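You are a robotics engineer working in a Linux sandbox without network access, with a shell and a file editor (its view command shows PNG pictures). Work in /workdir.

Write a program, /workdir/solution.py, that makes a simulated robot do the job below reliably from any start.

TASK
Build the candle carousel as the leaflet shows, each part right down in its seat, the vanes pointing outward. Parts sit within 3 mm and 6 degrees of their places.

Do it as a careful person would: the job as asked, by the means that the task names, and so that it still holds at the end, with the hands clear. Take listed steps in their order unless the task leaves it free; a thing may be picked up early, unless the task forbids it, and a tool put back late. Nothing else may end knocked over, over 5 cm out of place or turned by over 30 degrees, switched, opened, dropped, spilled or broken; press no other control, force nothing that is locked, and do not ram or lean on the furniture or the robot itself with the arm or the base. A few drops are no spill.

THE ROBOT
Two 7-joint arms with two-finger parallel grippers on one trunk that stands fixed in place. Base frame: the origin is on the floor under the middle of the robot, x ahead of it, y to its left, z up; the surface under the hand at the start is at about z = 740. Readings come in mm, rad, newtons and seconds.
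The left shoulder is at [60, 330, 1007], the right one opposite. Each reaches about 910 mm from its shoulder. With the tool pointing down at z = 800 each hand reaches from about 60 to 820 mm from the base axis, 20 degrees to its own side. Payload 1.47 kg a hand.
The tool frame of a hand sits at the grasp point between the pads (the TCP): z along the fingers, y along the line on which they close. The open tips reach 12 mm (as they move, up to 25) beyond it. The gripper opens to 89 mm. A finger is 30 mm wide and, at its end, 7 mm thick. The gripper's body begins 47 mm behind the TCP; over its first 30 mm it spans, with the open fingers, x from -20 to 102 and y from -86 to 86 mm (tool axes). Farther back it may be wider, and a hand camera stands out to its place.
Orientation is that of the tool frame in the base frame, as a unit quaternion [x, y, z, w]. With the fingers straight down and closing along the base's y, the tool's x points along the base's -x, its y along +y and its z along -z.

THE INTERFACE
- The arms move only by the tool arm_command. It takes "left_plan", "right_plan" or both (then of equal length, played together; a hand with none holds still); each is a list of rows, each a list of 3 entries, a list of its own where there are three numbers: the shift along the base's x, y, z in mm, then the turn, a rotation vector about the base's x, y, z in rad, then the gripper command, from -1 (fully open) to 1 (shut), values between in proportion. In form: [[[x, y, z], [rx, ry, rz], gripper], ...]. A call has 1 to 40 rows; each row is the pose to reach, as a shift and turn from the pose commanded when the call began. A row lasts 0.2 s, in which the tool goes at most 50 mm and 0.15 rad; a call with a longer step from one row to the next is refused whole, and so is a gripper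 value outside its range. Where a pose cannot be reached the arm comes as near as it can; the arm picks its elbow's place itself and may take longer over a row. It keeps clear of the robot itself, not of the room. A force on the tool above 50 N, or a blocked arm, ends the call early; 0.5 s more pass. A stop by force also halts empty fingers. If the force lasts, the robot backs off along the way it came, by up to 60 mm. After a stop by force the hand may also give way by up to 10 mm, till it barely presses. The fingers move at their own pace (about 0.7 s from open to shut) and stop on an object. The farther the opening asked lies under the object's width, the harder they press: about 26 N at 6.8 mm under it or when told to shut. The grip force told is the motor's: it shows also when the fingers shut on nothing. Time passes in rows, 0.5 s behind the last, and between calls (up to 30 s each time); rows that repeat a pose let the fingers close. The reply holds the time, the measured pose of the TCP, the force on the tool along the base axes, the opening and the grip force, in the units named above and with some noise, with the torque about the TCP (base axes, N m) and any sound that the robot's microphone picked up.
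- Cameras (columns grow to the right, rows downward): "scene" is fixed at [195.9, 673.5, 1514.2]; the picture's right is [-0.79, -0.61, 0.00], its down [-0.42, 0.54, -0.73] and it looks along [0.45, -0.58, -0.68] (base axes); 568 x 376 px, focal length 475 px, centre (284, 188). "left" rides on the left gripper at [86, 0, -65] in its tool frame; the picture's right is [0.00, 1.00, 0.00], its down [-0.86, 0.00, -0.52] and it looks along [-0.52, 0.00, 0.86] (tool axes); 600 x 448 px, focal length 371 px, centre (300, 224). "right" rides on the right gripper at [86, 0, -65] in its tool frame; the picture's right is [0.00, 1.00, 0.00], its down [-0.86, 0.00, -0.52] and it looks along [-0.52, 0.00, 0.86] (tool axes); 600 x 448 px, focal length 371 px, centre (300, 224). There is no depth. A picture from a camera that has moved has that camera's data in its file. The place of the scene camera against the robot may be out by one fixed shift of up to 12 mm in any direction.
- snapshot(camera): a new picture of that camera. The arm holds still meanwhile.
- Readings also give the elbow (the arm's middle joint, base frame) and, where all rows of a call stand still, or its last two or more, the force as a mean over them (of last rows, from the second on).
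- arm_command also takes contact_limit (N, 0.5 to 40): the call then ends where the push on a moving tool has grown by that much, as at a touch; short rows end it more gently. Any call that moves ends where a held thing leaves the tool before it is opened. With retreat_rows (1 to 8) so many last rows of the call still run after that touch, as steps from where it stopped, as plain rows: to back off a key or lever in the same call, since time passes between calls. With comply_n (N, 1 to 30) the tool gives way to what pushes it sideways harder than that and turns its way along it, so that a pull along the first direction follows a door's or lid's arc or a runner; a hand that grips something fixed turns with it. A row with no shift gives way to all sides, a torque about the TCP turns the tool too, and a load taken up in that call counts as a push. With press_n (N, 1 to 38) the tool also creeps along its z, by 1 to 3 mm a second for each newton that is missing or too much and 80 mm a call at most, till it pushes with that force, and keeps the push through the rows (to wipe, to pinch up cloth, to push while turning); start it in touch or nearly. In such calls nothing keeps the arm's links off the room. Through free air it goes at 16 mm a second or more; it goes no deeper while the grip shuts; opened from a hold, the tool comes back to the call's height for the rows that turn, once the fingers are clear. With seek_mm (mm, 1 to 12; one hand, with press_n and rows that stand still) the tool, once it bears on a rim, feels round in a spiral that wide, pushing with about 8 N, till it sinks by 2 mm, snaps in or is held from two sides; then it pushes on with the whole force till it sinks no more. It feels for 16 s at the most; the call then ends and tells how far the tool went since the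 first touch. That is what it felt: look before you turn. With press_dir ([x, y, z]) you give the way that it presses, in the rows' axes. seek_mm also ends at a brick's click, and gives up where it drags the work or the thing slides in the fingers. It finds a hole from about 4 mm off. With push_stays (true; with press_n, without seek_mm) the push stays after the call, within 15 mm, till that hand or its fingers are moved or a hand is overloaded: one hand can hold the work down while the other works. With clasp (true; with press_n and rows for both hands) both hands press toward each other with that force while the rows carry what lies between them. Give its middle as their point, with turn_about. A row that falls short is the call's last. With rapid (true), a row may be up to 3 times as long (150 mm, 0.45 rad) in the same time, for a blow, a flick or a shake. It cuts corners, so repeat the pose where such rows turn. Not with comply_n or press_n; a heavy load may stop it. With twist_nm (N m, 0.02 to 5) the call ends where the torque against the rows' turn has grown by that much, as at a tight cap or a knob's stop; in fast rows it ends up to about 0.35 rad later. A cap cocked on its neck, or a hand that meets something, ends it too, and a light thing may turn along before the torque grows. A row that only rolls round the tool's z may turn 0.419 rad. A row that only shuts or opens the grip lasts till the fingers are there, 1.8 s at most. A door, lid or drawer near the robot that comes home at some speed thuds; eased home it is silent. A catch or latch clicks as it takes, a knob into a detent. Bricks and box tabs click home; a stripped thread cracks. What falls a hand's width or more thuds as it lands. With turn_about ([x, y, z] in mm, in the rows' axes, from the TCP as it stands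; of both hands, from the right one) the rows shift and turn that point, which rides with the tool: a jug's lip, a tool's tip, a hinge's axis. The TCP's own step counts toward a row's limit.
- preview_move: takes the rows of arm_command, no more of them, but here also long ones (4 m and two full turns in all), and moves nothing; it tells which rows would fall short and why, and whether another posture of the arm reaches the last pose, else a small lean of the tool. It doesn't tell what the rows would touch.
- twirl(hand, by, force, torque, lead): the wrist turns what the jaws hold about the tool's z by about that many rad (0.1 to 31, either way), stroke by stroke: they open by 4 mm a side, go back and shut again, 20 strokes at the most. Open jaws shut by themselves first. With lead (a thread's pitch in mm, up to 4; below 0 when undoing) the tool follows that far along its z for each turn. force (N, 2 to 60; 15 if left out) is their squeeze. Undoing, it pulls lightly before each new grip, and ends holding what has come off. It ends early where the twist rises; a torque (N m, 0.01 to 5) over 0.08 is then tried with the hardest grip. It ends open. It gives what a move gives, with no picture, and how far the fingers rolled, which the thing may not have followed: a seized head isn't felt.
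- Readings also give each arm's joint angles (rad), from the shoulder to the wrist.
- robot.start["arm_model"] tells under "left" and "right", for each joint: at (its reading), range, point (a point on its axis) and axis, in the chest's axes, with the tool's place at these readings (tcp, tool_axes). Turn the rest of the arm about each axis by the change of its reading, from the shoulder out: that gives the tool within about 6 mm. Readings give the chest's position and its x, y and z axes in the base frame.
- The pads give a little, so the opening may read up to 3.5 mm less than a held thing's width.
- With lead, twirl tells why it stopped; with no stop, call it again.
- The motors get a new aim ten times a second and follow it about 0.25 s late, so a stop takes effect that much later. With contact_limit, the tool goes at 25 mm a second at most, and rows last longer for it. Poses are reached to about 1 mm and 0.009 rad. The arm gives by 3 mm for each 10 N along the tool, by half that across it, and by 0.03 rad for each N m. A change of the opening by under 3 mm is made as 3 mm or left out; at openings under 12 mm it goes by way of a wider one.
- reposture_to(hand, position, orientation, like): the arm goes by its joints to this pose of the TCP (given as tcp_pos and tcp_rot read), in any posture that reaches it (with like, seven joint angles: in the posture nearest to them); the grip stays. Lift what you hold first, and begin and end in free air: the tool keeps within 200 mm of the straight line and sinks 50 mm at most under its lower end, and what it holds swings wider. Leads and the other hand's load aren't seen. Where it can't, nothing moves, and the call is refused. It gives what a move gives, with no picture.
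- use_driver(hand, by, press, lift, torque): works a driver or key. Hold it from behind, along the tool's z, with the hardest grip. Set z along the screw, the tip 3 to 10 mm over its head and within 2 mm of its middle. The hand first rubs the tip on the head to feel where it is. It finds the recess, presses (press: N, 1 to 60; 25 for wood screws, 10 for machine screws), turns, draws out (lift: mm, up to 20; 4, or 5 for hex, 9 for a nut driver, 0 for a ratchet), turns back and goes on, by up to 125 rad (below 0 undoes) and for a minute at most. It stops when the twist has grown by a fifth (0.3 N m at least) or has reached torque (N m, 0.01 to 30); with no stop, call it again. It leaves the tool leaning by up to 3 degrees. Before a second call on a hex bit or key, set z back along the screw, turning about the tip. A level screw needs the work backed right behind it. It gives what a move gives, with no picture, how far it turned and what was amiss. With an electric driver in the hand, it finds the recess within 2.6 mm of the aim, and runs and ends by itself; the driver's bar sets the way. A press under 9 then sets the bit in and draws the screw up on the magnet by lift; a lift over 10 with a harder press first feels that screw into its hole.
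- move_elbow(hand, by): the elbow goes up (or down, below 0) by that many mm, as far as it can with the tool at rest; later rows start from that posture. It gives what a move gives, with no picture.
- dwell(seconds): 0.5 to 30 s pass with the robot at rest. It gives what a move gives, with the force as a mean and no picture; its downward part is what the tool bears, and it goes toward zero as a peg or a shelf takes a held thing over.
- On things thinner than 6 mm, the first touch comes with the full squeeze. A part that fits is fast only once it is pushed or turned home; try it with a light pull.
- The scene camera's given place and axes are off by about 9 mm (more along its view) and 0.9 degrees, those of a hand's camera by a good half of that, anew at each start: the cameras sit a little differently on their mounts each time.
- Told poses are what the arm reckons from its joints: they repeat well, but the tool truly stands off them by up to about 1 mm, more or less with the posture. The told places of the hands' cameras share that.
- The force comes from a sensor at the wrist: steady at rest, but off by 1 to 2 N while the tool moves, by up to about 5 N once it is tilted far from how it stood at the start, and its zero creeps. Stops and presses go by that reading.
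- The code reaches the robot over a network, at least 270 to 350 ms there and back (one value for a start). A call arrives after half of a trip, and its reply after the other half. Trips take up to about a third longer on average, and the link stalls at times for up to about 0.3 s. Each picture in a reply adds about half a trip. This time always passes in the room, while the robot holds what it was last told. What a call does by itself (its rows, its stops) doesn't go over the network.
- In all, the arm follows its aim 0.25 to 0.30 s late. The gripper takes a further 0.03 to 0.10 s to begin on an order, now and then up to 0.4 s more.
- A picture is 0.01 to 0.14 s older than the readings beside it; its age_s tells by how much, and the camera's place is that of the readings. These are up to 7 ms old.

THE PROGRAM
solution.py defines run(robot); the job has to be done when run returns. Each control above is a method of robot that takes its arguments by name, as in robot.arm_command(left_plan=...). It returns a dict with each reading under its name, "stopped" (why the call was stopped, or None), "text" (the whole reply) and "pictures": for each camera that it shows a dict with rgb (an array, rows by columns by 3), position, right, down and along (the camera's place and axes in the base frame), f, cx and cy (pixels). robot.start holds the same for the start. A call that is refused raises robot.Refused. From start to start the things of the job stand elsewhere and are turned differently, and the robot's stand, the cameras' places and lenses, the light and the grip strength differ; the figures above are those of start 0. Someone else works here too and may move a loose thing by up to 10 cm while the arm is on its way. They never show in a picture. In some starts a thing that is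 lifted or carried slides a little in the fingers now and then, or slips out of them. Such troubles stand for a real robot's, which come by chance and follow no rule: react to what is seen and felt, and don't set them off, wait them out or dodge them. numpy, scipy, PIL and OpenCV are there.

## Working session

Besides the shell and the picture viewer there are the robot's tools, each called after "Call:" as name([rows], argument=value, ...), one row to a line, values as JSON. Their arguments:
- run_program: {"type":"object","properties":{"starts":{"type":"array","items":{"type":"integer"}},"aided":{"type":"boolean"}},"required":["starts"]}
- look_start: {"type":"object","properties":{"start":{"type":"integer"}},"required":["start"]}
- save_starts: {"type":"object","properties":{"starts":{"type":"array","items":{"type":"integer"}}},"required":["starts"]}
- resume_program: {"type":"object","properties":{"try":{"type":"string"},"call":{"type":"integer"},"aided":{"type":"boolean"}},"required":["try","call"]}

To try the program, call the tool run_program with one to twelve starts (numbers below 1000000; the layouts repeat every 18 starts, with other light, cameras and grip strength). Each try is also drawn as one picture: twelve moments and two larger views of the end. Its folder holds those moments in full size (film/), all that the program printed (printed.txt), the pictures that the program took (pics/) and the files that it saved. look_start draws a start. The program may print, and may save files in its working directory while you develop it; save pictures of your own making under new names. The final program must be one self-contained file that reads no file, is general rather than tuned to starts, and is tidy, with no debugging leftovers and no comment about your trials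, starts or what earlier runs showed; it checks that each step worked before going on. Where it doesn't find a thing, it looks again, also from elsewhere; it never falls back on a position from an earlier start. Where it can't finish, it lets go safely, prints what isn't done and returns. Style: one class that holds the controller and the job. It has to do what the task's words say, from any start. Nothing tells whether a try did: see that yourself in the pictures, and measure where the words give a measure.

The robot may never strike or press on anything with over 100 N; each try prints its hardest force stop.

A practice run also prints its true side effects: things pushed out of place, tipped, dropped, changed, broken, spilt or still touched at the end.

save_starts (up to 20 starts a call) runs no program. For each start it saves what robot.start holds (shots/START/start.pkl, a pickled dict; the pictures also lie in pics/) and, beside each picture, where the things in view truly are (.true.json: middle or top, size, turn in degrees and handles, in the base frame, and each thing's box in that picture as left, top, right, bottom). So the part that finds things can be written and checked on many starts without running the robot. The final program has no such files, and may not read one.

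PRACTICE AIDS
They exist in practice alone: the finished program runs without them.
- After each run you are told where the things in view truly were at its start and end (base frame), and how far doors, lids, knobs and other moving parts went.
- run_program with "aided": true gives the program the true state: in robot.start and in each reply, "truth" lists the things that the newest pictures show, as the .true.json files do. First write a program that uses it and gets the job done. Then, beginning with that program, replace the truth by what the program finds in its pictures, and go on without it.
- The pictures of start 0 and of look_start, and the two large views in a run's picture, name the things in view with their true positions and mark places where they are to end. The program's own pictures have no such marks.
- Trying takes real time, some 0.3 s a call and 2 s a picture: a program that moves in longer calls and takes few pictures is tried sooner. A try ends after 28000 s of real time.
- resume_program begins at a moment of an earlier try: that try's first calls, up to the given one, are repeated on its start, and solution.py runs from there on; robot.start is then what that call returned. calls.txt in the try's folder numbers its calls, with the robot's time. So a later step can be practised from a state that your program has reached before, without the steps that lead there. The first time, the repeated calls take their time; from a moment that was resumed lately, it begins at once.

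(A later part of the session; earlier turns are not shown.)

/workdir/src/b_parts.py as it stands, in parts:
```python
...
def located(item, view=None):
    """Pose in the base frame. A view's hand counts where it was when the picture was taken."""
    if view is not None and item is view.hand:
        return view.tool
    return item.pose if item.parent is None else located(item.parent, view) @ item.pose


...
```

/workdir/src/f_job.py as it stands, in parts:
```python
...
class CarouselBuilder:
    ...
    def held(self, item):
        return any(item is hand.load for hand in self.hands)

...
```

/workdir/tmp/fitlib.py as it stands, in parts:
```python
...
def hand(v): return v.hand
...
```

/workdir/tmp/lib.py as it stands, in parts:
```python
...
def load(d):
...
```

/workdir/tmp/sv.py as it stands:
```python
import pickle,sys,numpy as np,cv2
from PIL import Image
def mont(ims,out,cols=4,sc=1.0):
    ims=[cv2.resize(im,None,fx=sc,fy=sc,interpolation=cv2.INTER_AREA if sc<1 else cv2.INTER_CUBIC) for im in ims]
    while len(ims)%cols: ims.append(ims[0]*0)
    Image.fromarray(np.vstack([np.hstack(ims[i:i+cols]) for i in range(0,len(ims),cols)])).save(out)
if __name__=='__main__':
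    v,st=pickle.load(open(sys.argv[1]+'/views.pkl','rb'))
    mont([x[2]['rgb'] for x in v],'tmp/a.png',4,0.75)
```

```bash
cd /workdir; cat src/f_job.py; cat tmp/lib.py tmp/p1.py
```

```text
# ---------------------------------------------------------------- the job

class CarouselBuilder:
    """Moves the arms, keeps track of the things on the table and builds the carousel."""

    def __init__(self, robot):
        self.robot, self.readings = robot, robot.start
        chest = frame(np.transpose(robot.start["chest axes"]), robot.start["chest position"])
        self.hands = [self.make_hand(name, chest) for name in SIDE]
        self.things, self.table, self.base = [], None, None
        self.floor = TABLE + 195
        self.seats = [SimpleNamespace(kind=kind, on=on, sink=sink, pose=pose, part=None)
                      for kind, on, sink, poses in STEPS for pose in poses]

    def make_hand(self, name, chest):
        hand = thing("hand", None, pieces=[])
        hand.name, hand.side, hand.arm = name, SIDE[name], read_arm(self.robot.start["arm_model"][name], chest)
        hand.camera, hand.white = thing("camera", MOUNT, hand, []), None
        hand.grip, hand.load = -1.0, None
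        self.read(hand)
        hand.aim = hand.pose
        return hand

    def note(self, *words):
        pass

    # ------------------------------------------------------------ moving

    def read(self, hand):
        value = {key: self.readings[f"{hand.name}_{key}"] for key in ("tcp_pos", "tcp_rot", "joint angles", "opening", "ft_force")}
        hand.pose = frame(Rotation.from_quat(value["tcp_rot"]).as_matrix(), value["tcp_pos"])
        hand.angles, hand.opening, hand.force = np.array(value["joint angles"]), value["opening"], np.array(value["ft_force"])

    def follow(self, hand, poses, **options):
        """Takes the tool through the poses, one a row. Returns whether it was stopped on the way."""
        batch = 40 if options else 20
        for first in range(0, len(poses), batch):
            rows = np.array(poses[first:first + batch])
            plan = [[step[:3].tolist(), step[3:].tolist(), hand.grip] for step in gap(hand.aim, rows)]
            self.readings = self.robot.arm_command(**{hand.name + "_plan": plan}, **options)
            self.read(hand)
            lag = gap(rows[-1], hand.pose)
            stopped = self.readings["stopped"]
            astray = stopped or norm(lag[:3]) > 3 or norm(lag[3:]) > 0.03
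            hand.aim = hand.pose if astray else between(rows[-1], hand.pose, 0.25)
            if astray:
                self.note("astray", hand.name, lag, stopped)
            if hand.load and hand.opening < GRIPS[hand.load.kind].width - 5:
                self.lose(hand.load)
                hand.load = None
                raise RuntimeError("a part slipped out of the fingers")
            if stopped:
                return True
        return False

    def line(self, hand, goal, step=30.0, **options):
        way = gap(hand.aim, goal)
        count = int(max(norm(way[:3]) / step, norm(way[3:]) / 0.1)) + 1
        return self.follow(hand, [between(hand.aim, goal, (k + 1) / count) for k in range(count)], **options)

    def set_grip(self, hand, opening):
        hand.grip = float(np.clip(1 - opening / 44.5, -1, 1))
        self.follow(hand, [hand.aim])

    def obstacles(self, *ignored):
        return clouds([item for item in self.things if not any(item is other for other in ignored) and not self.held(item)])

    def held(self, item):
        return any(item is hand.load for hand in self.hands)

    def clearance(self, hand, angles, boxes, points):
        """The room that the arm, the gripper and its load have in each posture."""
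        poses = forward(hand.arm, angles)[0]
        result = np.minimum(room(poses, boxes, points, self.floor), link_room(hand.arm, angles, points))
        if hand.load:
            result = np.minimum(result, room(poses @ hand.load.pose, part_boxes(hand.load.kind), points, self.floor))
        return result

    def routes(self, hand, goal):
        """Paths in joint angles from here to a goal: straight, or lifted and drawn in at either end."""
        lifts = ((0, 0), (50, 0), (110, 20), (110, 90), (180, 60), (200, 150), (280, 220))
        ends = []
        for pose, angles in ((hand.pose, hand.angles), (forward(hand.arm, goal[None])[0][0], goal)):
            inward = hand.arm.points[0, :2] - pose[:2, 3]
            poses = np.array([shift(*inward / norm(inward) * pull, up) @ pose for up, pull in lifts[1:]])
            raised, reached = inverse(hand.arm, hand.side, poses, np.tile(angles, (len(poses), 1)))
            ends.append([(0, angles)] + [(sum(lift), q) for lift, q, ok in zip(lifts[1:], raised, reached) if ok])
        for (_, first), (_, second) in sorted(product(*ends), key=lambda pair: pair[0][0] + pair[1][0]):
            corners = [hand.angles, first, second, goal]
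            yield np.vstack([np.linspace(a, b, int(abs(b - a).max() / 0.004) + 2) for a, b in zip(corners, corners[1:])])

    def travel(self, hand, goal, angles=None, opening=None):
        """Goes to a pose through free air, along a path that keeps clear of all known things."""
        if angles is None:
            angles = inverse(hand.arm, hand.side, goal[None])[0][0]
        for other in self.hands:
            if other is not hand:
                self.park(other)
        widths = (hand.opening, hand.opening if opening is None else opening)
        boxes, points = hand_boxes(max(widths), min(widths)), self.obstacles()
        at_ends = self.clearance(hand, np.array([hand.angles, angles]), boxes, points)
        best = (-np.inf, None)
        for path in self.routes(hand, angles):
            poses = forward(hand.arm, path)[0]
            checks = spaced(poses, 14, 0.1)
            away = norm(poses[checks, None, :3, 3] - poses[[0, -1], :3, 3], axis=2)
            needed = np.minimum((at_ends - 1 + away / 8).min(1), 15)
            spare = (self.clearance(hand, path[checks], boxes, points) - needed).min()
            best = max(best, (spare, poses), key=lambda option: option[0])
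            if spare >= 0:
                break
        spare, poses = best
        if spare < -9:
            raise RuntimeError("there is no clear way for the arm")
        if opening is not None:
            hand.grip = float(np.clip(1 - opening / 44.5, -1, 1))
        hand.parked = False
        if self.follow(hand, list(poses[spaced(poses, 42, 0.125)[:-1]]) + [goal]):
            raise RuntimeError("the arm was stopped on its way")
        elbows = forward(hand.arm, np.array([hand.angles, angles]))[2][:, 3]
        self.note("travel", hand.name, round(spare, 1), "elbow", round(norm(elbows[0] - elbows[1])), hand.angles - angles)
        if norm(elbows[0] - elbows[1]) > 60 or abs(hand.angles - angles).max() > 0.9 or norm(gap(goal, hand.pose)[:3]) > 3:
            self.reposture(hand, goal, angles)

    def reposture(self, hand, goal, angles):
        try:
            self.readings = self.robot.reposture_to(hand=hand.name, position=goal[:3, 3].tolist(), like=angles.tolist(),
                                                    orientation=Rotation.from_matrix(goal[:3, :3]).as_quat().tolist())
        except self.robot.Refused as refusal:
            self.note("refused", refusal)
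            return
        self.read(hand)
        hand.aim = between(goal, hand.pose, 0.5)
        self.note("repostured", hand.angles - angles)

    def park(self, hand):
        if not getattr(hand, "parked", False):
            others = [other for other in self.hands if other is not hand]
            flags = [getattr(other, "parked", False) for other in others]
            for other in others:
                other.parked = True
            try:
                self.travel(hand, shift(340, 460 * hand.side, 1090) @ turn("z", 100 * hand.side) @ DOWN)
            finally:
                for other, flag in zip(others, flags):
                    other.parked = flag
            hand.parked = True

    def assess(self, hand, ways, boxes, points):
        """Costs of ways (each a row of tool poses), infinite where one is out of reach or blocked; and their first postures."""
        angles, reached = inverse(hand.arm, hand.side, ways.reshape(-1, 4, 4))
        angles = angles.reshape(ways.shape[:2] + (7,))
        usable = reached.reshape(ways.shape[:2]).all(1) & (np.ptp(angles, axis=1).max(1) < 1.0)
        usable &= (hand.side * ways[:, :, 1, 3] > -240).all(1)
        costs = np.where(usable, awkwardness(angles).max(1), np.inf)
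        for k in np.flatnonzero(usable):
            spare = room(ways[k], boxes, points, self.floor)
            free = room(ways[k], boxes, points).min() if spare.min() > 0 else -1
            free = min(free, link_room(hand.arm, angles[k], points).min()) if free > 0 else free
            costs[k] += max(8 - free, 0) ** 2 / 16 if free > 0 else np.inf
        return costs, angles[:, 0]

    # ------------------------------------------------------------ looking

    def snap(self, hand):
        picture = self.robot.snapshot(camera=hand.name)["pictures"][hand.name]
        rgb = picture["rgb"].astype(np.float32)
        if hand.white is None:
            hand.white = np.median(rgb[(rgb.min(2) > 70) & (np.ptp(rgb, axis=2) < 0.17 * rgb.max(2))], 0)
        axes = Rotation.from_matrix(np.c_[picture["right"], picture["down"], picture["along"]]).as_matrix()
        return SimpleNamespace(hand=hand, tool=frame(axes @ MOUNT[:3, :3].T, hand.pose[:3, 3]), layers={},
                               image=cv2.GaussianBlur(rgb, (0, 0), 0.6) * (TABLE_GREY / hand.white),
                               fingers=thing("fingers", np.eye(4), hand, fingers(hand.opening)))

    def look_at(self, hand, point, distance, spins=ROUND, opening=None):
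        """Takes a picture of a point from the nearest good place, or returns None if there is none."""
        ray = np.array([-0.42, 0, 0.91])
        poses = [shift(*point) @ turn("z", spin) @ DOWN @ turn("y", pitch) @ shift(*-distance * ray - MOUNT[:3, 3])
                 for spin in spins for pitch in (-15, 0, 20, 40)]
        width = max(hand.opening, opening or 0)
        costs, angles = self.assess(hand, np.array(poses)[:, None], hand_boxes(width + 20, 0), self.obstacles())
        if hand.load:
            costs[room(np.array(poses) @ hand.load.pose, part_boxes(hand.load.kind), self.obstacles(), self.floor) < 15] = np.inf
        best = np.argmin(costs + 0.5 * norm(angles - hand.angles, axis=1))
        if np.isinf(costs[best]):
            return None
        self.travel(hand, poses[best], angles[best], opening)
        return self.snap(hand)

    def sweep(self, hand, stations):
        views = []
        for x, y, yaw, pitch in stations:
            self.travel(hand, shift(x, y * hand.side, 1065) @ turn("z", yaw * hand.side) @ DOWN @ turn("y", pitch), opening=89)
            views.append(self.snap(hand))
        return views

    def survey(self):
        """Looks the table over, measures how the cameras sit on the hands and finds all things."""
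        views = []
        for hand in self.hands:
            views += self.sweep(hand, STATIONS[0])
            own = [view for view in views if view.hand is hand]
            fit(own, [freedom(hand.camera, 8, 1)], ["fingers"], [], (40, 20, 8))
            self.table = table_top(views)
            found = guesses(views, "base", shift(), 90, {}, self.table)
            if not found:
                continue
            self.base = thing("base", found[0][1])
            top = self.base.pose[:3, 3] + (0, 0, 22)
            bearing = np.degrees(np.arctan2(*(top - hand.arm.points[0])[1::-1]))
            for spin, opening in ((260, 12), (150, 34), (50, 18)):
                views.append(self.look_at(hand, top, 320, bearing + hand.side * spin + np.array([-15, 0, 15]), opening))
            views = [view for view in views if view]
        if self.base is None:
            raise RuntimeError("the base wasn't found")
        for widths in ((14, 8, 4), (4, 2, 2)):
            free = [freedom(hand.camera, 8, 1) for hand in self.hands] + [freedom(self.base, (10, 10, 0.05), (0.02, 0.02, 5))]
            traces = fit(views, free, ["fingers", self.base], self.things, widths)
            self.note("calibration", support(traces, self.base), [gap(MOUNT, hand.camera.pose) for hand in self.hands])
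            if not self.things:
                self.things = discover(views, {"base": 1}, [], self.table)
                if not self.things:
                    raise RuntimeError("the base wasn't found")
                self.base = self.things[0]
                self.complete(views, PARTS, FIXTURES)
        if self.missing(PARTS) or self.missing(FIXTURES):
            views += [view for hand in self.hands for view in self.sweep(hand, STATIONS[1])]
            self.complete(views, PARTS, FIXTURES)
        self.floor = TABLE

    def missing(self, counts):
        lacking = {kind: count - sum(item.kind == kind for item in self.things) for kind, count in counts.items()}
        return {kind: count for kind, count in lacking.items() if count > 0}

    def complete(self, views, *groups):
        for counts in groups:
            self.things += discover(views, self.missing(counts), self.things, self.table)
        self.note("missing", self.missing(PARTS), self.missing(FIXTURES))

    def lose(self, item):
        self.things = [other for other in self.things if other is not item]
        for seat in self.seats:
            if seat.part is item:
                seat.part = None
        self.last_seen = centre(item)

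    def search(self, kind):
        """Looks for a part that isn't where it was: first around that place, then all over the table."""
        views, spot = [], np.r_[getattr(self, "last_seen", centre(self.base))[:2], TABLE + 10]
        hand = self.hands[int(spot[1] < 0)]
        for spins in (ROUND[:8], ROUND[8:16], ROUND[16:]):
            views += [view for view in [self.look_at(hand, spot, 330, spins, 89)] if view]
        for stations in ((), *STATIONS):
            views += [view for hand in self.hands for view in self.sweep(hand, stations)]
            self.things += discover(views, self.missing({kind: PARTS[kind]}), self.things, self.table)
            if not self.missing({kind: PARTS[kind]}):
                return

    def loose(self, kind):
        return [item for item in self.things if item.kind == kind and item.parent is None]

    def assembly(self):
        return [item for item in self.things if lineage(item)[-1] is self.base]

    def measure_assembly(self, views, widths=(8, 4, 2)):
        """Fits the base and what is built on it to the pictures. Returns the share of their outlines that was found."""
        built = self.assembly()
        free = [freedom(self.base, (2, 2, 0.05), (0.02, 0.02, 1))]
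        for seat in self.seats:
            if seat.part and seat.kind in PLAY:
                free.append(freedom(seat.part, *PLAY[seat.kind]))
        traces = fit(views, free, built, self.things, widths)
        shares = np.array([support(traces, item) for item in built])
        return shares[:, 0] @ shares[:, 1] / max(shares[:, 1].sum(), 1)

    def measure_load(self, hand, views):
        """Fits the held part to the pictures: it lies flat between the pads, but may have slid or swung."""
        item = hand.load
        start, axis = item.pose, item.pose[:3, 2]
        pivot = shift(z=tip(hand.opening) - 8) @ turn("y", np.degrees(np.arctan2(-axis[0], -axis[2])))
        about_z = 3 if item.kind in ("turntable", "hub") else 0.4
        loose = support(fit(views, [freedom(item, (3, 0.5, 3), (0.5, 5, about_z), pivot)], [item], self.things, (12, 6, 3, 2)), item)
        slid, item.pose = item.pose, start
        tight = support(fit(views, [freedom(item, (0.6, 0.3, 0.05), (0.3, 0.7, about_z), pivot)], [item], self.things, (6, 3, 2)), item)
        moved = gap(inv(pivot) @ start, inv(pivot) @ slid)
        self.note("load", item.kind, "loose", loose, moved, "tight", tight, gap(inv(pivot) @ start, inv(pivot) @ item.pose))
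        if loose[0] > tight[0] + 0.1 or abs(moved[2]) > 2.5 and loose[0] > tight[0]:
            item.pose = slid
        return max(loose[0], tight[0])

    # ------------------------------------------------------------ planning

    def seat_pose(self, seat):
        return located(next(item for item in self.assembly() if item.kind == seat.on)) @ seat.pose

    def assess_picks(self, hand, item, grasp):
        grip = GRIPS[item.kind]
        goals = np.array([item.pose @ turn("z", spin) @ grasp for spin in grip.spins])
        ways = np.stack([goals @ shift(z=-back) for back in (HOVER, 50, 25, 0)] + [shift(z=LIFT) @ goals], 1)
        return self.assess(hand, ways, hand_boxes(grip.width + grip.play, grip.width), self.obstacles(item))

    def assess_places(self, hand, seat, grasp, *ignored):
        grip = GRIPS[seat.kind]
        goals = np.array([self.seat_pose(seat) @ turn("z", spin) @ grasp for spin in grip.spins])
        ways = np.stack([shift(z=hover_height(seat) * share) @ goals for share in (1, 0.6, 0.3, 0)]
                        + [goals @ shift(z=-back) for back in (30, RETREAT)], 1)
        return self.assess(hand, ways, hand_boxes(grip.width + 6, grip.width), self.obstacles(*ignored))

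    def plan(self, item, seat):
        """The cheapest hand and grasp with which a part can be both taken and put into a seat."""
        best = SimpleNamespace(cost=np.inf)
        for (cost, grasp), hand in product(grasps(item.kind), self.hands):
            cost += hand.side * centre(item)[1] < 0
            if cost < best.cost - 0.3 and norm(centre(item)[:2] - hand.arm.points[0, :2]) < 900:
                picks, starts = self.assess_picks(hand, item, grasp)
                if cost + picks.min() < best.cost:
                    places, ends = self.assess_places(hand, seat, grasp, item)
                    totals = cost + picks[:, None] + places + 0.12 * (
                        norm(starts[:, None] - ends, axis=2) + norm(starts - hand.angles, axis=1)[:, None])
                    k = totals.min(1).argmin()
                    if totals[k].min() < best.cost:
                        best = SimpleNamespace(cost=totals[k].min(), hand=hand, item=item, seat=seat, angles=starts[k],
                                               grasp=turn("z", GRIPS[item.kind].spins[k]) @ grasp)
        return best

    def choose(self, kind):
        """A plan for some loose part of this kind and some empty seat."""
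        seats = [seat for seat in self.seats if seat.kind == kind and not seat.part]
        items = sorted(self.loose(kind), key=lambda item: centre(item)[0] - 20 * centre(item)[2])
        best = SimpleNamespace(cost=np.inf)
        for seat, item in product(seats, items):
            best = min(best, self.plan(item, seat), key=lambda plan: plan.cost)
            if best.cost < 9:
                break
        if np.isinf(best.cost):
            raise RuntimeError(f"no {kind} can be reached and put in")
        return best

    # ------------------------------------------------------------ handling

    def refit(self, item, views, widths):
        lean = {"vane": 2.5, "spindle": 1}.get(item.kind, 0.1)
        free = freedom(item, (4, 4, 0.4 if item.kind == "vane" else 0.05), (lean, lean, 5))
        share, length = support(fit(views, [free], [item], self.things, widths), item)
        self.note("refit", item.kind, round(share, 2), length, gap(free.pivot @ free.rest, item.pose))
        return share > 0.5 and length > 20

    def pick(self, plan):
        hand, item, grip = plan.hand, plan.item, GRIPS[plan.item.kind]
        self.travel(hand, item.pose @ plan.grasp @ shift(z=-HOVER), plan.angles, grip.width + grip.play)
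        views = [self.snap(hand)]
        if not self.refit(item, views, (14, 7, 3, 2)):
            self.lose(item)
            raise RuntimeError(f"the {item.kind} has been moved")
        self.line(hand, item.pose @ plan.grasp @ shift(z=-HOVER + 20))
        if self.line(hand, item.pose @ plan.grasp, 5, contact_limit=4):
            raise RuntimeError(f"the fingers met something beside the {item.kind}")
        views.append(self.snap(hand))
        if not self.refit(item, views, (4, 2)):
            raise RuntimeError(f"the {item.kind} isn't between the fingers")
        standing = inv(hand.pose) @ item.pose
        self.set_grip(hand, 0)
        self.note("gripped", item.kind, hand.opening, hand.force, gap(inv(plan.grasp), standing))
        if not grip.width - 4 < hand.opening < grip.width + 2:
            raise RuntimeError(f"the grip on the {item.kind} isn't right")
        pads = shift(z=tip(grip.width) - 8)
        offset = gap(np.eye(4), inv(pads) @ standing @ plan.grasp @ pads) * (1, 0, 1, 0, 1, 0)
        item.pose, item.parent, hand.load = pads @ screw(offset) @ inv(plan.grasp @ pads), hand, item
        self.line(hand, shift(z=LIFT) @ hand.aim, 8)

    def place(self, hand, seat):
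        item, grip = hand.load, GRIPS[seat.kind]
        costs, angles = self.assess_places(hand, seat, inv(item.pose))
        k = np.argmin(costs + 0.12 * norm(angles - hand.angles, axis=1))
        if np.isinf(costs[k]):
            raise RuntimeError(f"the {item.kind}'s seat can't be reached")
        spin = turn("z", grip.spins[k])

        def over(height, aside=(0, 0)):
            return self.seat_pose(seat) @ shift(*aside, height) @ spin @ inv(item.pose)

        def offset():
            return gap(spin, inv(self.seat_pose(seat)) @ located(item))

        self.travel(hand, over(hover_height(seat)), angles[k])
        views = [self.snap(hand)]
        self.note("seen", self.measure_load(hand, views), self.measure_assembly(views, (14, 7, 3, 2)))
        self.line(hand, over(seat.sink + 15), 12)
        self.line(hand, over(seat.sink + 4), 4, contact_limit=3)
        views.append(self.snap(hand))
        self.note("seen", self.measure_load(hand, views[-1:]), self.measure_assembly(views))
        for aside in SPIRAL:
            self.line(hand, over(seat.sink + 2, aside), 2)
            self.note("above", aside, offset())
            if seat.sink > 50 and not self.line(hand, over(seat.sink - 6, aside), 1.2, contact_limit=3):
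                self.line(hand, over(20, aside), 5, contact_limit=3)
            if not self.readings["stopped"]:
                self.line(hand, over(-8, aside), 1.2, contact_limit=3)
            self.note("DOWN", item.kind, offset(), "force", hand.force, hand.pose[:3, 3])
            if offset()[2] < min(seat.sink - 3, 10):
                break
        else:
            raise RuntimeError(f"the {item.kind} doesn't go into its seat")
        parent = next(other for other in self.assembly() if other.kind == seat.on)
        item.pose, item.parent, seat.part, hand.load = seat.pose @ spin, parent, item, None
        self.set_grip(hand, grip.width + 6)
        self.line(hand, hand.aim @ shift(z=-RETREAT), 10)
        views = [self.snap(hand)]
        self.measure_assembly(views)
        free = freedom(item, 3, 4)
        share = support(fit(views, [free], [item], self.things), item)
        self.note("SEATED", item.kind, share, gap(seat.pose @ spin, item.pose))
        item.pose = free.pivot @ free.rest

    def put_in(self, kind):
        if not self.loose(kind):
            self.search(kind)
        plan = self.choose(kind)
        self.note("PLAN", kind, plan.hand.name, round(plan.cost, 1), "pitch", round(np.degrees(np.arccos(-plan.grasp[2, 2]))))
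        self.pick(plan)
        self.place(plan.hand, plan.seat)

    def run(self):
        self.survey()
        for kind, _, _, poses in STEPS:
            for _ in poses:
                self.put_in(kind)
        for hand in self.hands:
            self.park(hand)


def run(robot):
    CarouselBuilder(robot).run()
import pickle,glob,numpy as np,cv2,sys,time
from PIL import Image
np.set_printoptions(precision=2,suppress=True,linewidth=200)
for f in sorted(glob.glob('/workdir/src/*.py')): exec(compile(open(f).read(),f,'exec'))
from sv import mont
KIND={'base':'base','turntable':'turntable','tree':'tree','pillar':'pillar','beam':'beam','spindle':'spindle','candle':'candle','hub':'hub','vane':'vane'}
def truth_things(lists):
    th={}
    for L in lists:
        for t in L or []: th[(t['name'],tuple(t['centre']))]=t
    out=[]
    for t in th.values():
        k=t['name'].split()[-1]; c=t['centre']
        if k=='vane':
            if c[2]>755: T=shift(*c)@turn('z',t['yaw'])@turn('y',4)@shift(-46.5,0,-2.5)
            else: T=shift(*c)@turn('z',t['yaw'])@turn('y',8)@turn('x',-35)@shift(-46.5,0,-2.5)
        else: T=shift(c[0],c[1],t['foot_top_z'][0])@turn('z',t['yaw'])
        out.append(thing(k,T))
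    return out
MOUNT0=shift(86.3,0,-64.5)@turn('y',-31.13)@turn('z',90)
def load(d):
    V,st=pickle.load(open(d+'/views.pkl','rb'))
    hands={h:thing('hand',np.eye(4),None,[]) for h in SIDE}
    for h,H in hands.items():
        H.name=h; H.camera=thing('camera',MOUNT0.copy(),H,[])
        c=np.vstack([x[2]['rgb'][::4,::4].reshape(-1,3) for x in V if x[0]==h and x[1]=='survey']).astype(float)
        H.white=np.median(c[(c.min(1)>70)&(np.ptp(c,axis=1)<0.17*c.max(1))],0)
    out=[]
    for h,tag,pic,r,t in V:
        R=Rotation.from_matrix(np.c_[pic['right'],pic['down'],pic['along']]).as_matrix()
        v=SimpleNamespace(hand=hands[h],tag=tag,rgb=pic['rgb'],tool=frame(R@MOUNT0[:3,:3].T,r[h+'_tcp_pos']),opening=r[h+'_opening'],pic=pic,r=r)
        v.image=cv2.GaussianBlur(pic['rgb'].astype(np.float32),(0,0),0.6)*(140/v.hand.white).astype(np.float32)
        v.layers={}; v.fingers=thing('fingers',np.eye(4),v.hand,fingers(v.opening))
        out.append(v)
    return out,hands,truth_things([x[4] for x in V]+[st.get('truth')]),st
DIRS=sorted(glob.glob('/workdir/runs/009_*')+glob.glob('/workdir/runs/010_*'),key=lambda d:d[-2:])
from lib import *
for d in [DIRS[int(a)] for a in sys.argv[1:]]:
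    V,st=pickle.load(open(d+'/views.pkl','rb')); F,M=pickle.load(open('w%s.pkl'%d[-2:],'rb'))
    J=CarouselBuilder(SimpleNamespace(start=st)); J.things=[thing(k,p) for k,p in F]; J.base=J.things[0]; J.floor=TABLE
    for t in J.things:
        if t.kind in('base','turntable','tree','beam','hub'): t.pose=shift(*t.pose[:2,3],740)@turn('z',np.degrees(np.arctan2(t.pose[1,0],t.pose[0,0])))
    if not any(t.kind=='leaflet' for t in J.things): J.things.append(thing('leaflet',shift(860,-20,740)))
    out=[]; t0=time.time()
    for kind,on,_,poses in STEPS:
        out.append(kind[:3])
        for _ in poses:
            try:
                p=J.choose(kind); item,seat=p.item,p.seat
                pitch=np.degrees(np.arccos(np.clip(-p.grasp[2,2],-1,1)))*np.sign(p.grasp[2,0])
                out.append(f"{p.hand.name[0]}{pitch:.0f}{'f' if kind=='vane' and p.grasp[1,1]<0 else ''}:{p.cost:.0f}")
            except RuntimeError as e:
                out.append('FAIL'); seat=[s for s in J.seats if s.kind==kind and not s.part][0]
                if not J.loose(kind): continue
                item=J.loose(kind)[0]
            item.parent=[t for t in J.assembly() if t.kind==on][0]; item.pose=seat.pose; seat.part=item
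    print(int(d[-2:])%18,J.base.pose[:2,3].round(),'%.0fs'%(time.time()-t0),*out,flush=True)
```

```bash
cd /workdir; ls runs tmp | head -100
```

```text
runs:
002_start1
003_start0
004_start0
005_start17
006_start12
007_start12
008_start18
009_start36
009_start39
009_start49
010_start37
010_start38
010_start40
010_start41
010_start42
010_start43
010_start44
010_start45
010_start46
010_start51
010_start52
010_start53

tmp:
P12.pkl
P17.pkl
P17b.pkl
P17c.pkl
P17d.pkl
Pall.pkl
Pv.pkl
a.png
b.png
c1.py
c2.py
c3.py
c4.py
c5.py
col0.pkl
col1.pkl
e1.py
e2.py
exbase.py
f1.py
f2.py
f3.py
f4.py
f5.py
f6.py
f7.py
f8.py
fitlib.py
kin0.py
lay.py
lib.py
m0.png
m1.png
m2.png
m3.png
m4.png
m5.png
mont.py
o1.png
o1.txt
o2.png
o2.txt
o3.png
oa.png
ob.png
oc.png
od.png
p1.py
r2.sh
show.py
sv.py
t1.py
t2.py
v1.py
v2.py
v3.py
v4.py
v5.py
v6.py
w36.pkl
w37.pkl
w38.pkl
w39.pkl
w40.pkl
w41.pkl
w42.pkl
w43.pkl
w44.pkl
w45.pkl
w46.pkl
w49.pkl
w51.pkl
w52.pkl
w53.pkl
```

View /workdir/start0/pics/000_scene.png

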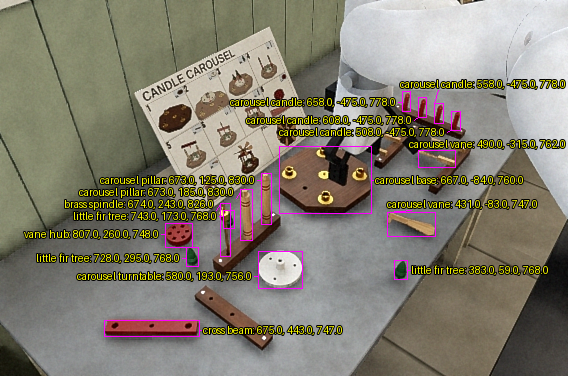

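```bash
cd /workdir; mkdir -p dev; cat > dev/wrap.py <<'EOF'


# ---------------------------------------------------------------- development wrapper
import pickle, time, traceback
np.set_printoptions(precision=2, suppress=True, linewidth=220)


class Dev(CarouselBuilder):
    def __init__(self, robot):
        self.log = open("log.txt", "w", buffering=1)
        self.count, self.t0 = 0, time.time()
        super().__init__(robot)

    def note(self, *words):
        def short(w):
            if isinstance(w, (float, np.floating)):
                return "%.2f" % w
            if isinstance(w, (tuple, list)):
                return "(" + " ".join(short(x) for x in w) + ")"
            if isinstance(w, np.ndarray) and w.shape == (6,):
                return str(np.r_[w[:3], np.degrees(w[3:])])
            return str(w)
        print("%.0f/%.0f p%d" % (self.readings["time"], time.time() - self.t0, self.count), *map(short, words), file=self.log)

    def snap(self, hand):
        view = super().snap(hand)
        self.count += 1
        view.number = self.count
        index = {id(item): k for k, item in enumerate(self.things)}
        pickle.dump(dict(hand=hand.name, tool=view.tool, image=np.clip(view.image, 0, 255).astype(np.uint8), opening=hand.opening,
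                         camera=hand.camera.pose, truth=self.truth(), time=self.readings["time"],
                         things=[(t.kind, located(t), self.held(t)) for t in self.things]), open("v%03d.pkl" % self.count, "wb"))
        return view

    def truth(self):
        return getattr(self.robot, "last_truth", None)


class Proxy:
    def __init__(self, robot):
        self.robot, self.start, self.Refused, self.calls = robot, robot.start, robot.Refused, 0

    def __getattr__(self, name):
        if name == "last_truth":
            raise AttributeError(name)
        method = getattr(self.robot, name)

        def call(**arguments):
            self.calls += 1
            reply = method(**arguments)
            if name == "snapshot":
                self.last_truth = reply.get("truth")
            return reply
        return call


def run(robot):
    job = Dev(Proxy(robot))
    try:
        job.run()
    except Exception:
        job.note(traceback.format_exc())
        print(traceback.format_exc()[-300:])
EOF
cat > dev/build.sh <<'EOF'
#!/bin/bash
cd /workdir; cat src/*.py dev/wrap.py > solution.py; python -c "import solution"
EOF
chmod +x dev/build.sh; dev/build.sh; cat tmp/lay.py | head -30; cd tmp; python - <<'EOF'
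import pickle,numpy as np
for s in [36,37,38,39,40,41,42,43,44,45,46,49,51,52,53]:
    F,M=pickle.load(open('w%d.pkl'%s,'rb'))
    b=F[0][1]
    print(s%18,b[:2,3].round(),round(np.degrees(np.arctan2(b[1,0],b[0,0]))),[(k,p[:2,3].round().astype(int).tolist()) for k,p in F if k in('leaflet','candle rack','vane rack','pillar rack')], sum(k=='vane' and p[2,3]<756 for k,p in F))
EOF
```

```text
import json,glob,numpy as np,cv2
from PIL import Image
ims=[]
for s in range(18):
    th={}
    for f in glob.glob(f'shots/{s}/pics/*.true.json'):
        for t in json.load(open(f))['things']: th[(t['name'],tuple(t['centre']))]=t
    im=np.full((330,620,3),230,np.uint8)
    def P(x,y): return (int(310-y*0.5),int(330-(x-280)*0.5))
    for (n,c),t in th.items():
        a=np.radians(t['yaw']); R=np.array([[np.cos(a),-np.sin(a)],[np.sin(a),np.cos(a)]])
        sx,sy=t['size'][:2]
        col={'base':(120,70,40),'table':(255,255,255),'tree':(0,140,0),'pillar':(220,170,90),'beam':(200,0,0),'spindle':(200,200,0),'candle':(255,0,0),'hub':(160,0,60),'vane':(220,150,60)}
        k=[k for k in col if k in n.split()[-1]]
        cc=col[k[0]] if k else (0,0,0)
        pts=np.array([P(*(np.array(c[:2])+R@[i*sx/2,j*sy/2])) for i,j in((1,1),(1,-1),(-1,-1),(-1,1))])
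        if k and k[0] in('table','hub','tree','base'): cv2.circle(im,P(*c[:2]),int(sx/4),cc,-1)
        else: cv2.fillPoly(im,[pts],cc)
    for y in(330,-330): cv2.circle(im,P(60,y),350,(0,0,255),1)
    cv2.putText(im,str(s),(5,20),0,0.7,(0,0,0),2); cv2.rectangle(im,(0,0),(619,329),(0,0,0),1)
    ims.append(im)
Image.fromarray(np.vstack([np.hstack(ims[i:i+3]) for i in range(0,18,3)])).save('tmp/b.png')
print(set(n for n,c in th))
0 [667. -84.] 82 [('vane rack', [593, -315]), ('vane rack', [442, -315]), ('pillar rack', [673, 185]), ('candle rack', [583, -473]), ('leaflet', [811, -15])] 1
1 [599. -71.] 90 [('vane rack', [593, -315]), ('candle rack', [583, -474]), ('vane rack', [443, -315]), ('pillar rack', [674, 184]), ('leaflet', [813, -58])] 1
2 [479.  16.] 93 [('vane rack', [393, -215]), ('candle rack', [533, -375]), ('vane rack', [543, -215]), ('pillar rack', [623, 285]), ('leaflet', [768, 87])] 1
3 [614. -33.] 98 [('vane rack', [493, -265]), ('candle rack', [634, -425]), ('vane rack', [643, -265]), ('pillar rack', [723, 235])] 3
4 [566.  64.] 92 [('vane rack', [543, -165]), ('vane rack', [393, -165]), ('pillar rack', [623, 335]), ('candle rack', [533, -324]), ('leaflet', [775, 179])] 2
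5 [555.   5.] 95 [('candle rack', [633, -425]), ('vane rack', [492, -265]), ('vane rack', [643, -265]), ('pillar rack', [722, 234])] 1
6 [568.   3.] 161 [('candle rack', [633, -425]), ('vane rack', [643, -265]), ('vane rack', [493, -265]), ('pillar rack', [723, 234])] 1
7 [632.  35.] 22 [('vane rack', [593, -215]), ('candle rack', [583, -375]), ('vane rack', [443, -215]), ('pillar rack', [673, 285]), ('leaflet', [807, -105])] 1
8 [552. 100.] 93 [('vane rack', [593, -165]), ('vane rack', [443, -165]), ('candle rack', [583, -325]), ('leaflet', [806, 140])] 1
9 [450.  -8.] 83 [('candle rack', [483, -425]), ('vane rack', [493, -265]), ('vane rack', [343, -266]), ('pillar rack', [573, 235]), ('leaflet', [723, 5])] 1
10 [655. -36.] 93 [('vane rack', [493, -315]), ('candle rack', [633, -475]), ('vane rack', [643, -315]), ('pillar rack', [723, 185])] 4
13 [660. -36.] 96 [('vane rack', [593, -265]), ('vane rack', [442, -265]), ('candle rack', [583, -425]), ('pillar rack', [673, 234]), ('leaflet', [819, 64])] 2
15 [627.  -8.] 30 [('vane rack', [443, -264]), ('candle rack', [583, -424]), ('vane rack', [594, -264]), ('pillar rack', [673, 235]), ('leaflet', [831, -145])] 1
16 [658.  16.] 86 [('vane rack', [493, -216]), ('vane rack', [643, -216]), ('candle rack', [633, -376]), ('pillar rack', [723, 285]), ('leaflet', [855, -101])] 2
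17 [533. -20.] 90 [('vane rack', [394, -265]), ('candle rack', [534, -425]), ('vane rack', [544, -265]), ('pillar rack', [624, 235]), ('leaflet', [772, -34])] 3
```

Call:
run_program(starts=[2,9], aided=true)

```text
start 2: the program ran to its end; ended at 462 s after 234 calls; force stops 0; side effects: carousel candle0 is still touched; picture: runs/011_start2/film.png
truly, at the start (base frame, mm): carousel base middle [479.0, 16.0, 760.0], turned -87.0 degrees; carousel turntable middle [384.0, 263.0, 756.0], turned 11.0 degrees; little fir tree middle [473.0, 257.0, 768.0], turned -79.0 degrees; little fir tree middle [487.0, 304.0, 768.0], turned -55.0 degrees; little fir tree middle [571.0, 507.0, 768.0], turned 107.0 degrees; carousel pillar middle [623.0, 285.0, 830.0], turned -90.0 degrees; carousel pillar middle [623.0, 225.0, 830.0], turned -90.0 degrees; cross beam middle [654.0, 82.0, 747.0], turned -105.0 degrees; brass spindle middle [624.0, 343.0, 826.0], turned -90.0 degrees; carousel candle middle [458.0, -375.0, 778.0], turned -90.0 degrees; carousel candle middle [508.0, -375.0, 778.0], turned -90.0 degrees; carousel candle middle [558.0, -375.0, 778.0], turned -90.0 degrees; carousel candle middle [608.0, -375.0, 778.0], turned -90.0 degrees; vane hub middle [698.0, 330.0, 748.0], turned 98.0 degrees; carousel vane middle [440.0, -145.0, 762.0], turned 0.0 degrees; carousel vane middle [440.0, -215.0, 762.0], turned 0.0 degrees
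truly, at the end (base frame, mm): carousel base middle [478.0, 16.0, 760.0], turned -86.0 degrees; carousel turntable middle [479.0, 15.0, 780.0], turned -10.0 degrees; little fir tree middle [484.0, 45.0, 793.0], turned -87.0 degrees; little fir tree middle [451.0, 5.0, 793.0], turned -125.0 degrees; little fir tree middle [502.0, -4.0, 793.0], turned 110.0 degrees; carousel pillar middle [474.0, 81.0, 822.0], turned -117.0 degrees; carousel pillar middle [483.0, -51.0, 822.0], turned -116.0 degrees; cross beam middle [479.0, 15.0, 889.0], turned -86.0 degrees; brass spindle middle [478.0, 15.0, 855.0], turned -118.0 degrees; carousel candle middle [418.0, 74.0, 813.0], turned -15.0 degrees; carousel candle middle [508.0, -375.0, 778.0], turned -90.0 degrees; vane hub middle [698.0, 330.0, 748.0], turned 98.0 degrees; carousel vane middle [440.0, -145.0, 762.0], turned 0.0 degrees; carousel vane middle [440.0, -215.0, 762.0], turned 0.0 degrees; carousel vane middle [359.0, -317.0, 747.0], turned -106.0 degrees; leaflet middle [863.0, 94.0, 873.0], turned -86.0 degrees

    ~~~~~~~~~~~^^^^^^
  File "solution.py", line 1075, in put_in
    self.place(plan.hand, plan.seat)
    ~~~~~~~~~~^^^^^^^^^^^^^^^^^^^^^^
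  File "solution.py", line 1057, in place
    raise RuntimeError(f"the {item.kind} doesn't go into its seat")
RuntimeError: the candle doesn't go into its seat

start 9: the program ran to its end; ended at 251 s after 128 calls; force stops 0; side effects: none; picture: runs/011_start9/film.png
truly, at the start (base frame, mm): carousel base middle [450.0, -7.0, 760.0], turned 83.0 degrees; carousel turntable middle [655.0, 125.0, 756.0], turned 5.0 degrees; little fir tree middle [480.0, 234.0, 768.0], turned -15.0 degrees; little fir tree middle [479.0, 189.0, 768.0], turned -31.0 degrees; little fir tree middle [374.0, 281.0, 768.0], turned -28.0 degrees; carousel pillar middle [573.0, 235.0, 830.0], turned -90.0 degrees; carousel pillar middle [573.0, 175.0, 830.0], turned -90.0 degrees; cross beam middle [593.0, 454.0, 747.0], turned -28.0 degrees; brass spindle middle [574.0, 293.0, 826.0], turned -90.0 degrees; carousel candle middle [408.0, -425.0, 778.0], turned -90.0 degrees; carousel candle middle [458.0, -425.0, 778.0], turned -90.0 degrees; carousel candle middle [508.0, -425.0, 778.0], turned -90.0 degrees; carousel candle middle [558.0, -425.0, 778.0], turned -90.0 degrees; vane hub middle [335.0, 360.0, 748.0], turned -173.0 degrees; carousel vane middle [390.0, -195.0, 762.0], turned 0.0 degrees; carousel vane middle [390.0, -265.0, 762.0], turned 0.0 degrees
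truly, at the end (base frame, mm): carousel base middle [450.0, -7.0, 760.0], turned 83.0 degrees; carousel turntable middle [450.0, -7.0, 780.0], turned -7.0 degrees; little fir tree middle [423.0, -19.0, 793.0], turned -79.0 degrees; little fir tree middle [474.0, -26.0, 793.0], turned 8.0 degrees; little fir tree middle [454.0, 22.0, 793.0], turned -48.0 degrees; carousel pillar middle [573.0, 235.0, 830.0], turned -90.0 degrees; carousel pillar middle [458.0, 58.0, 822.0], turned -106.0 degrees; cross beam middle [593.0, 454.0, 747.0], turned -28.0 degrees; brass spindle middle [574.0, 293.0, 826.0], turned -90.0 degrees; carousel candle middle [408.0, -425.0, 778.0], turned -90.0 degrees; carousel candle middle [458.0, -425.0, 778.0], turned -90.0 degrees; carousel candle middle [508.0, -425.0, 778.0], turned -90.0 degrees; carousel candle middle [558.0, -425.0, 778.0], turned -90.0 degrees; vane hub middle [335.0, 360.0, 748.0], turned -173.0 degrees; carousel vane middle [390.0, -195.0, 762.0], turned 0.0 degrees; carousel vane middle [390.0, -265.0, 762.0], turned 0.0 degrees
solution.py:1073: RuntimeWarning: invalid value encountered in arccos
  self.note("PLAN", kind, plan.hand.name, round(plan.cost, 1), "pitch", round(np.degrees(np.arccos(-plan.grasp[2, 2]))))
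put_in
    self.note("PLAN", kind, plan.hand.name, round(plan.cost, 1), "pitch", round(np.degrees(np.arccos(-plan.grasp[2, 2]))))
                                                                          ~~~~~^^^^^^^^^^^^^^^^^^^^^^^^^^^^^^^^^^^^^^^^^^
ValueError: cannot convert float NaN to integer
```

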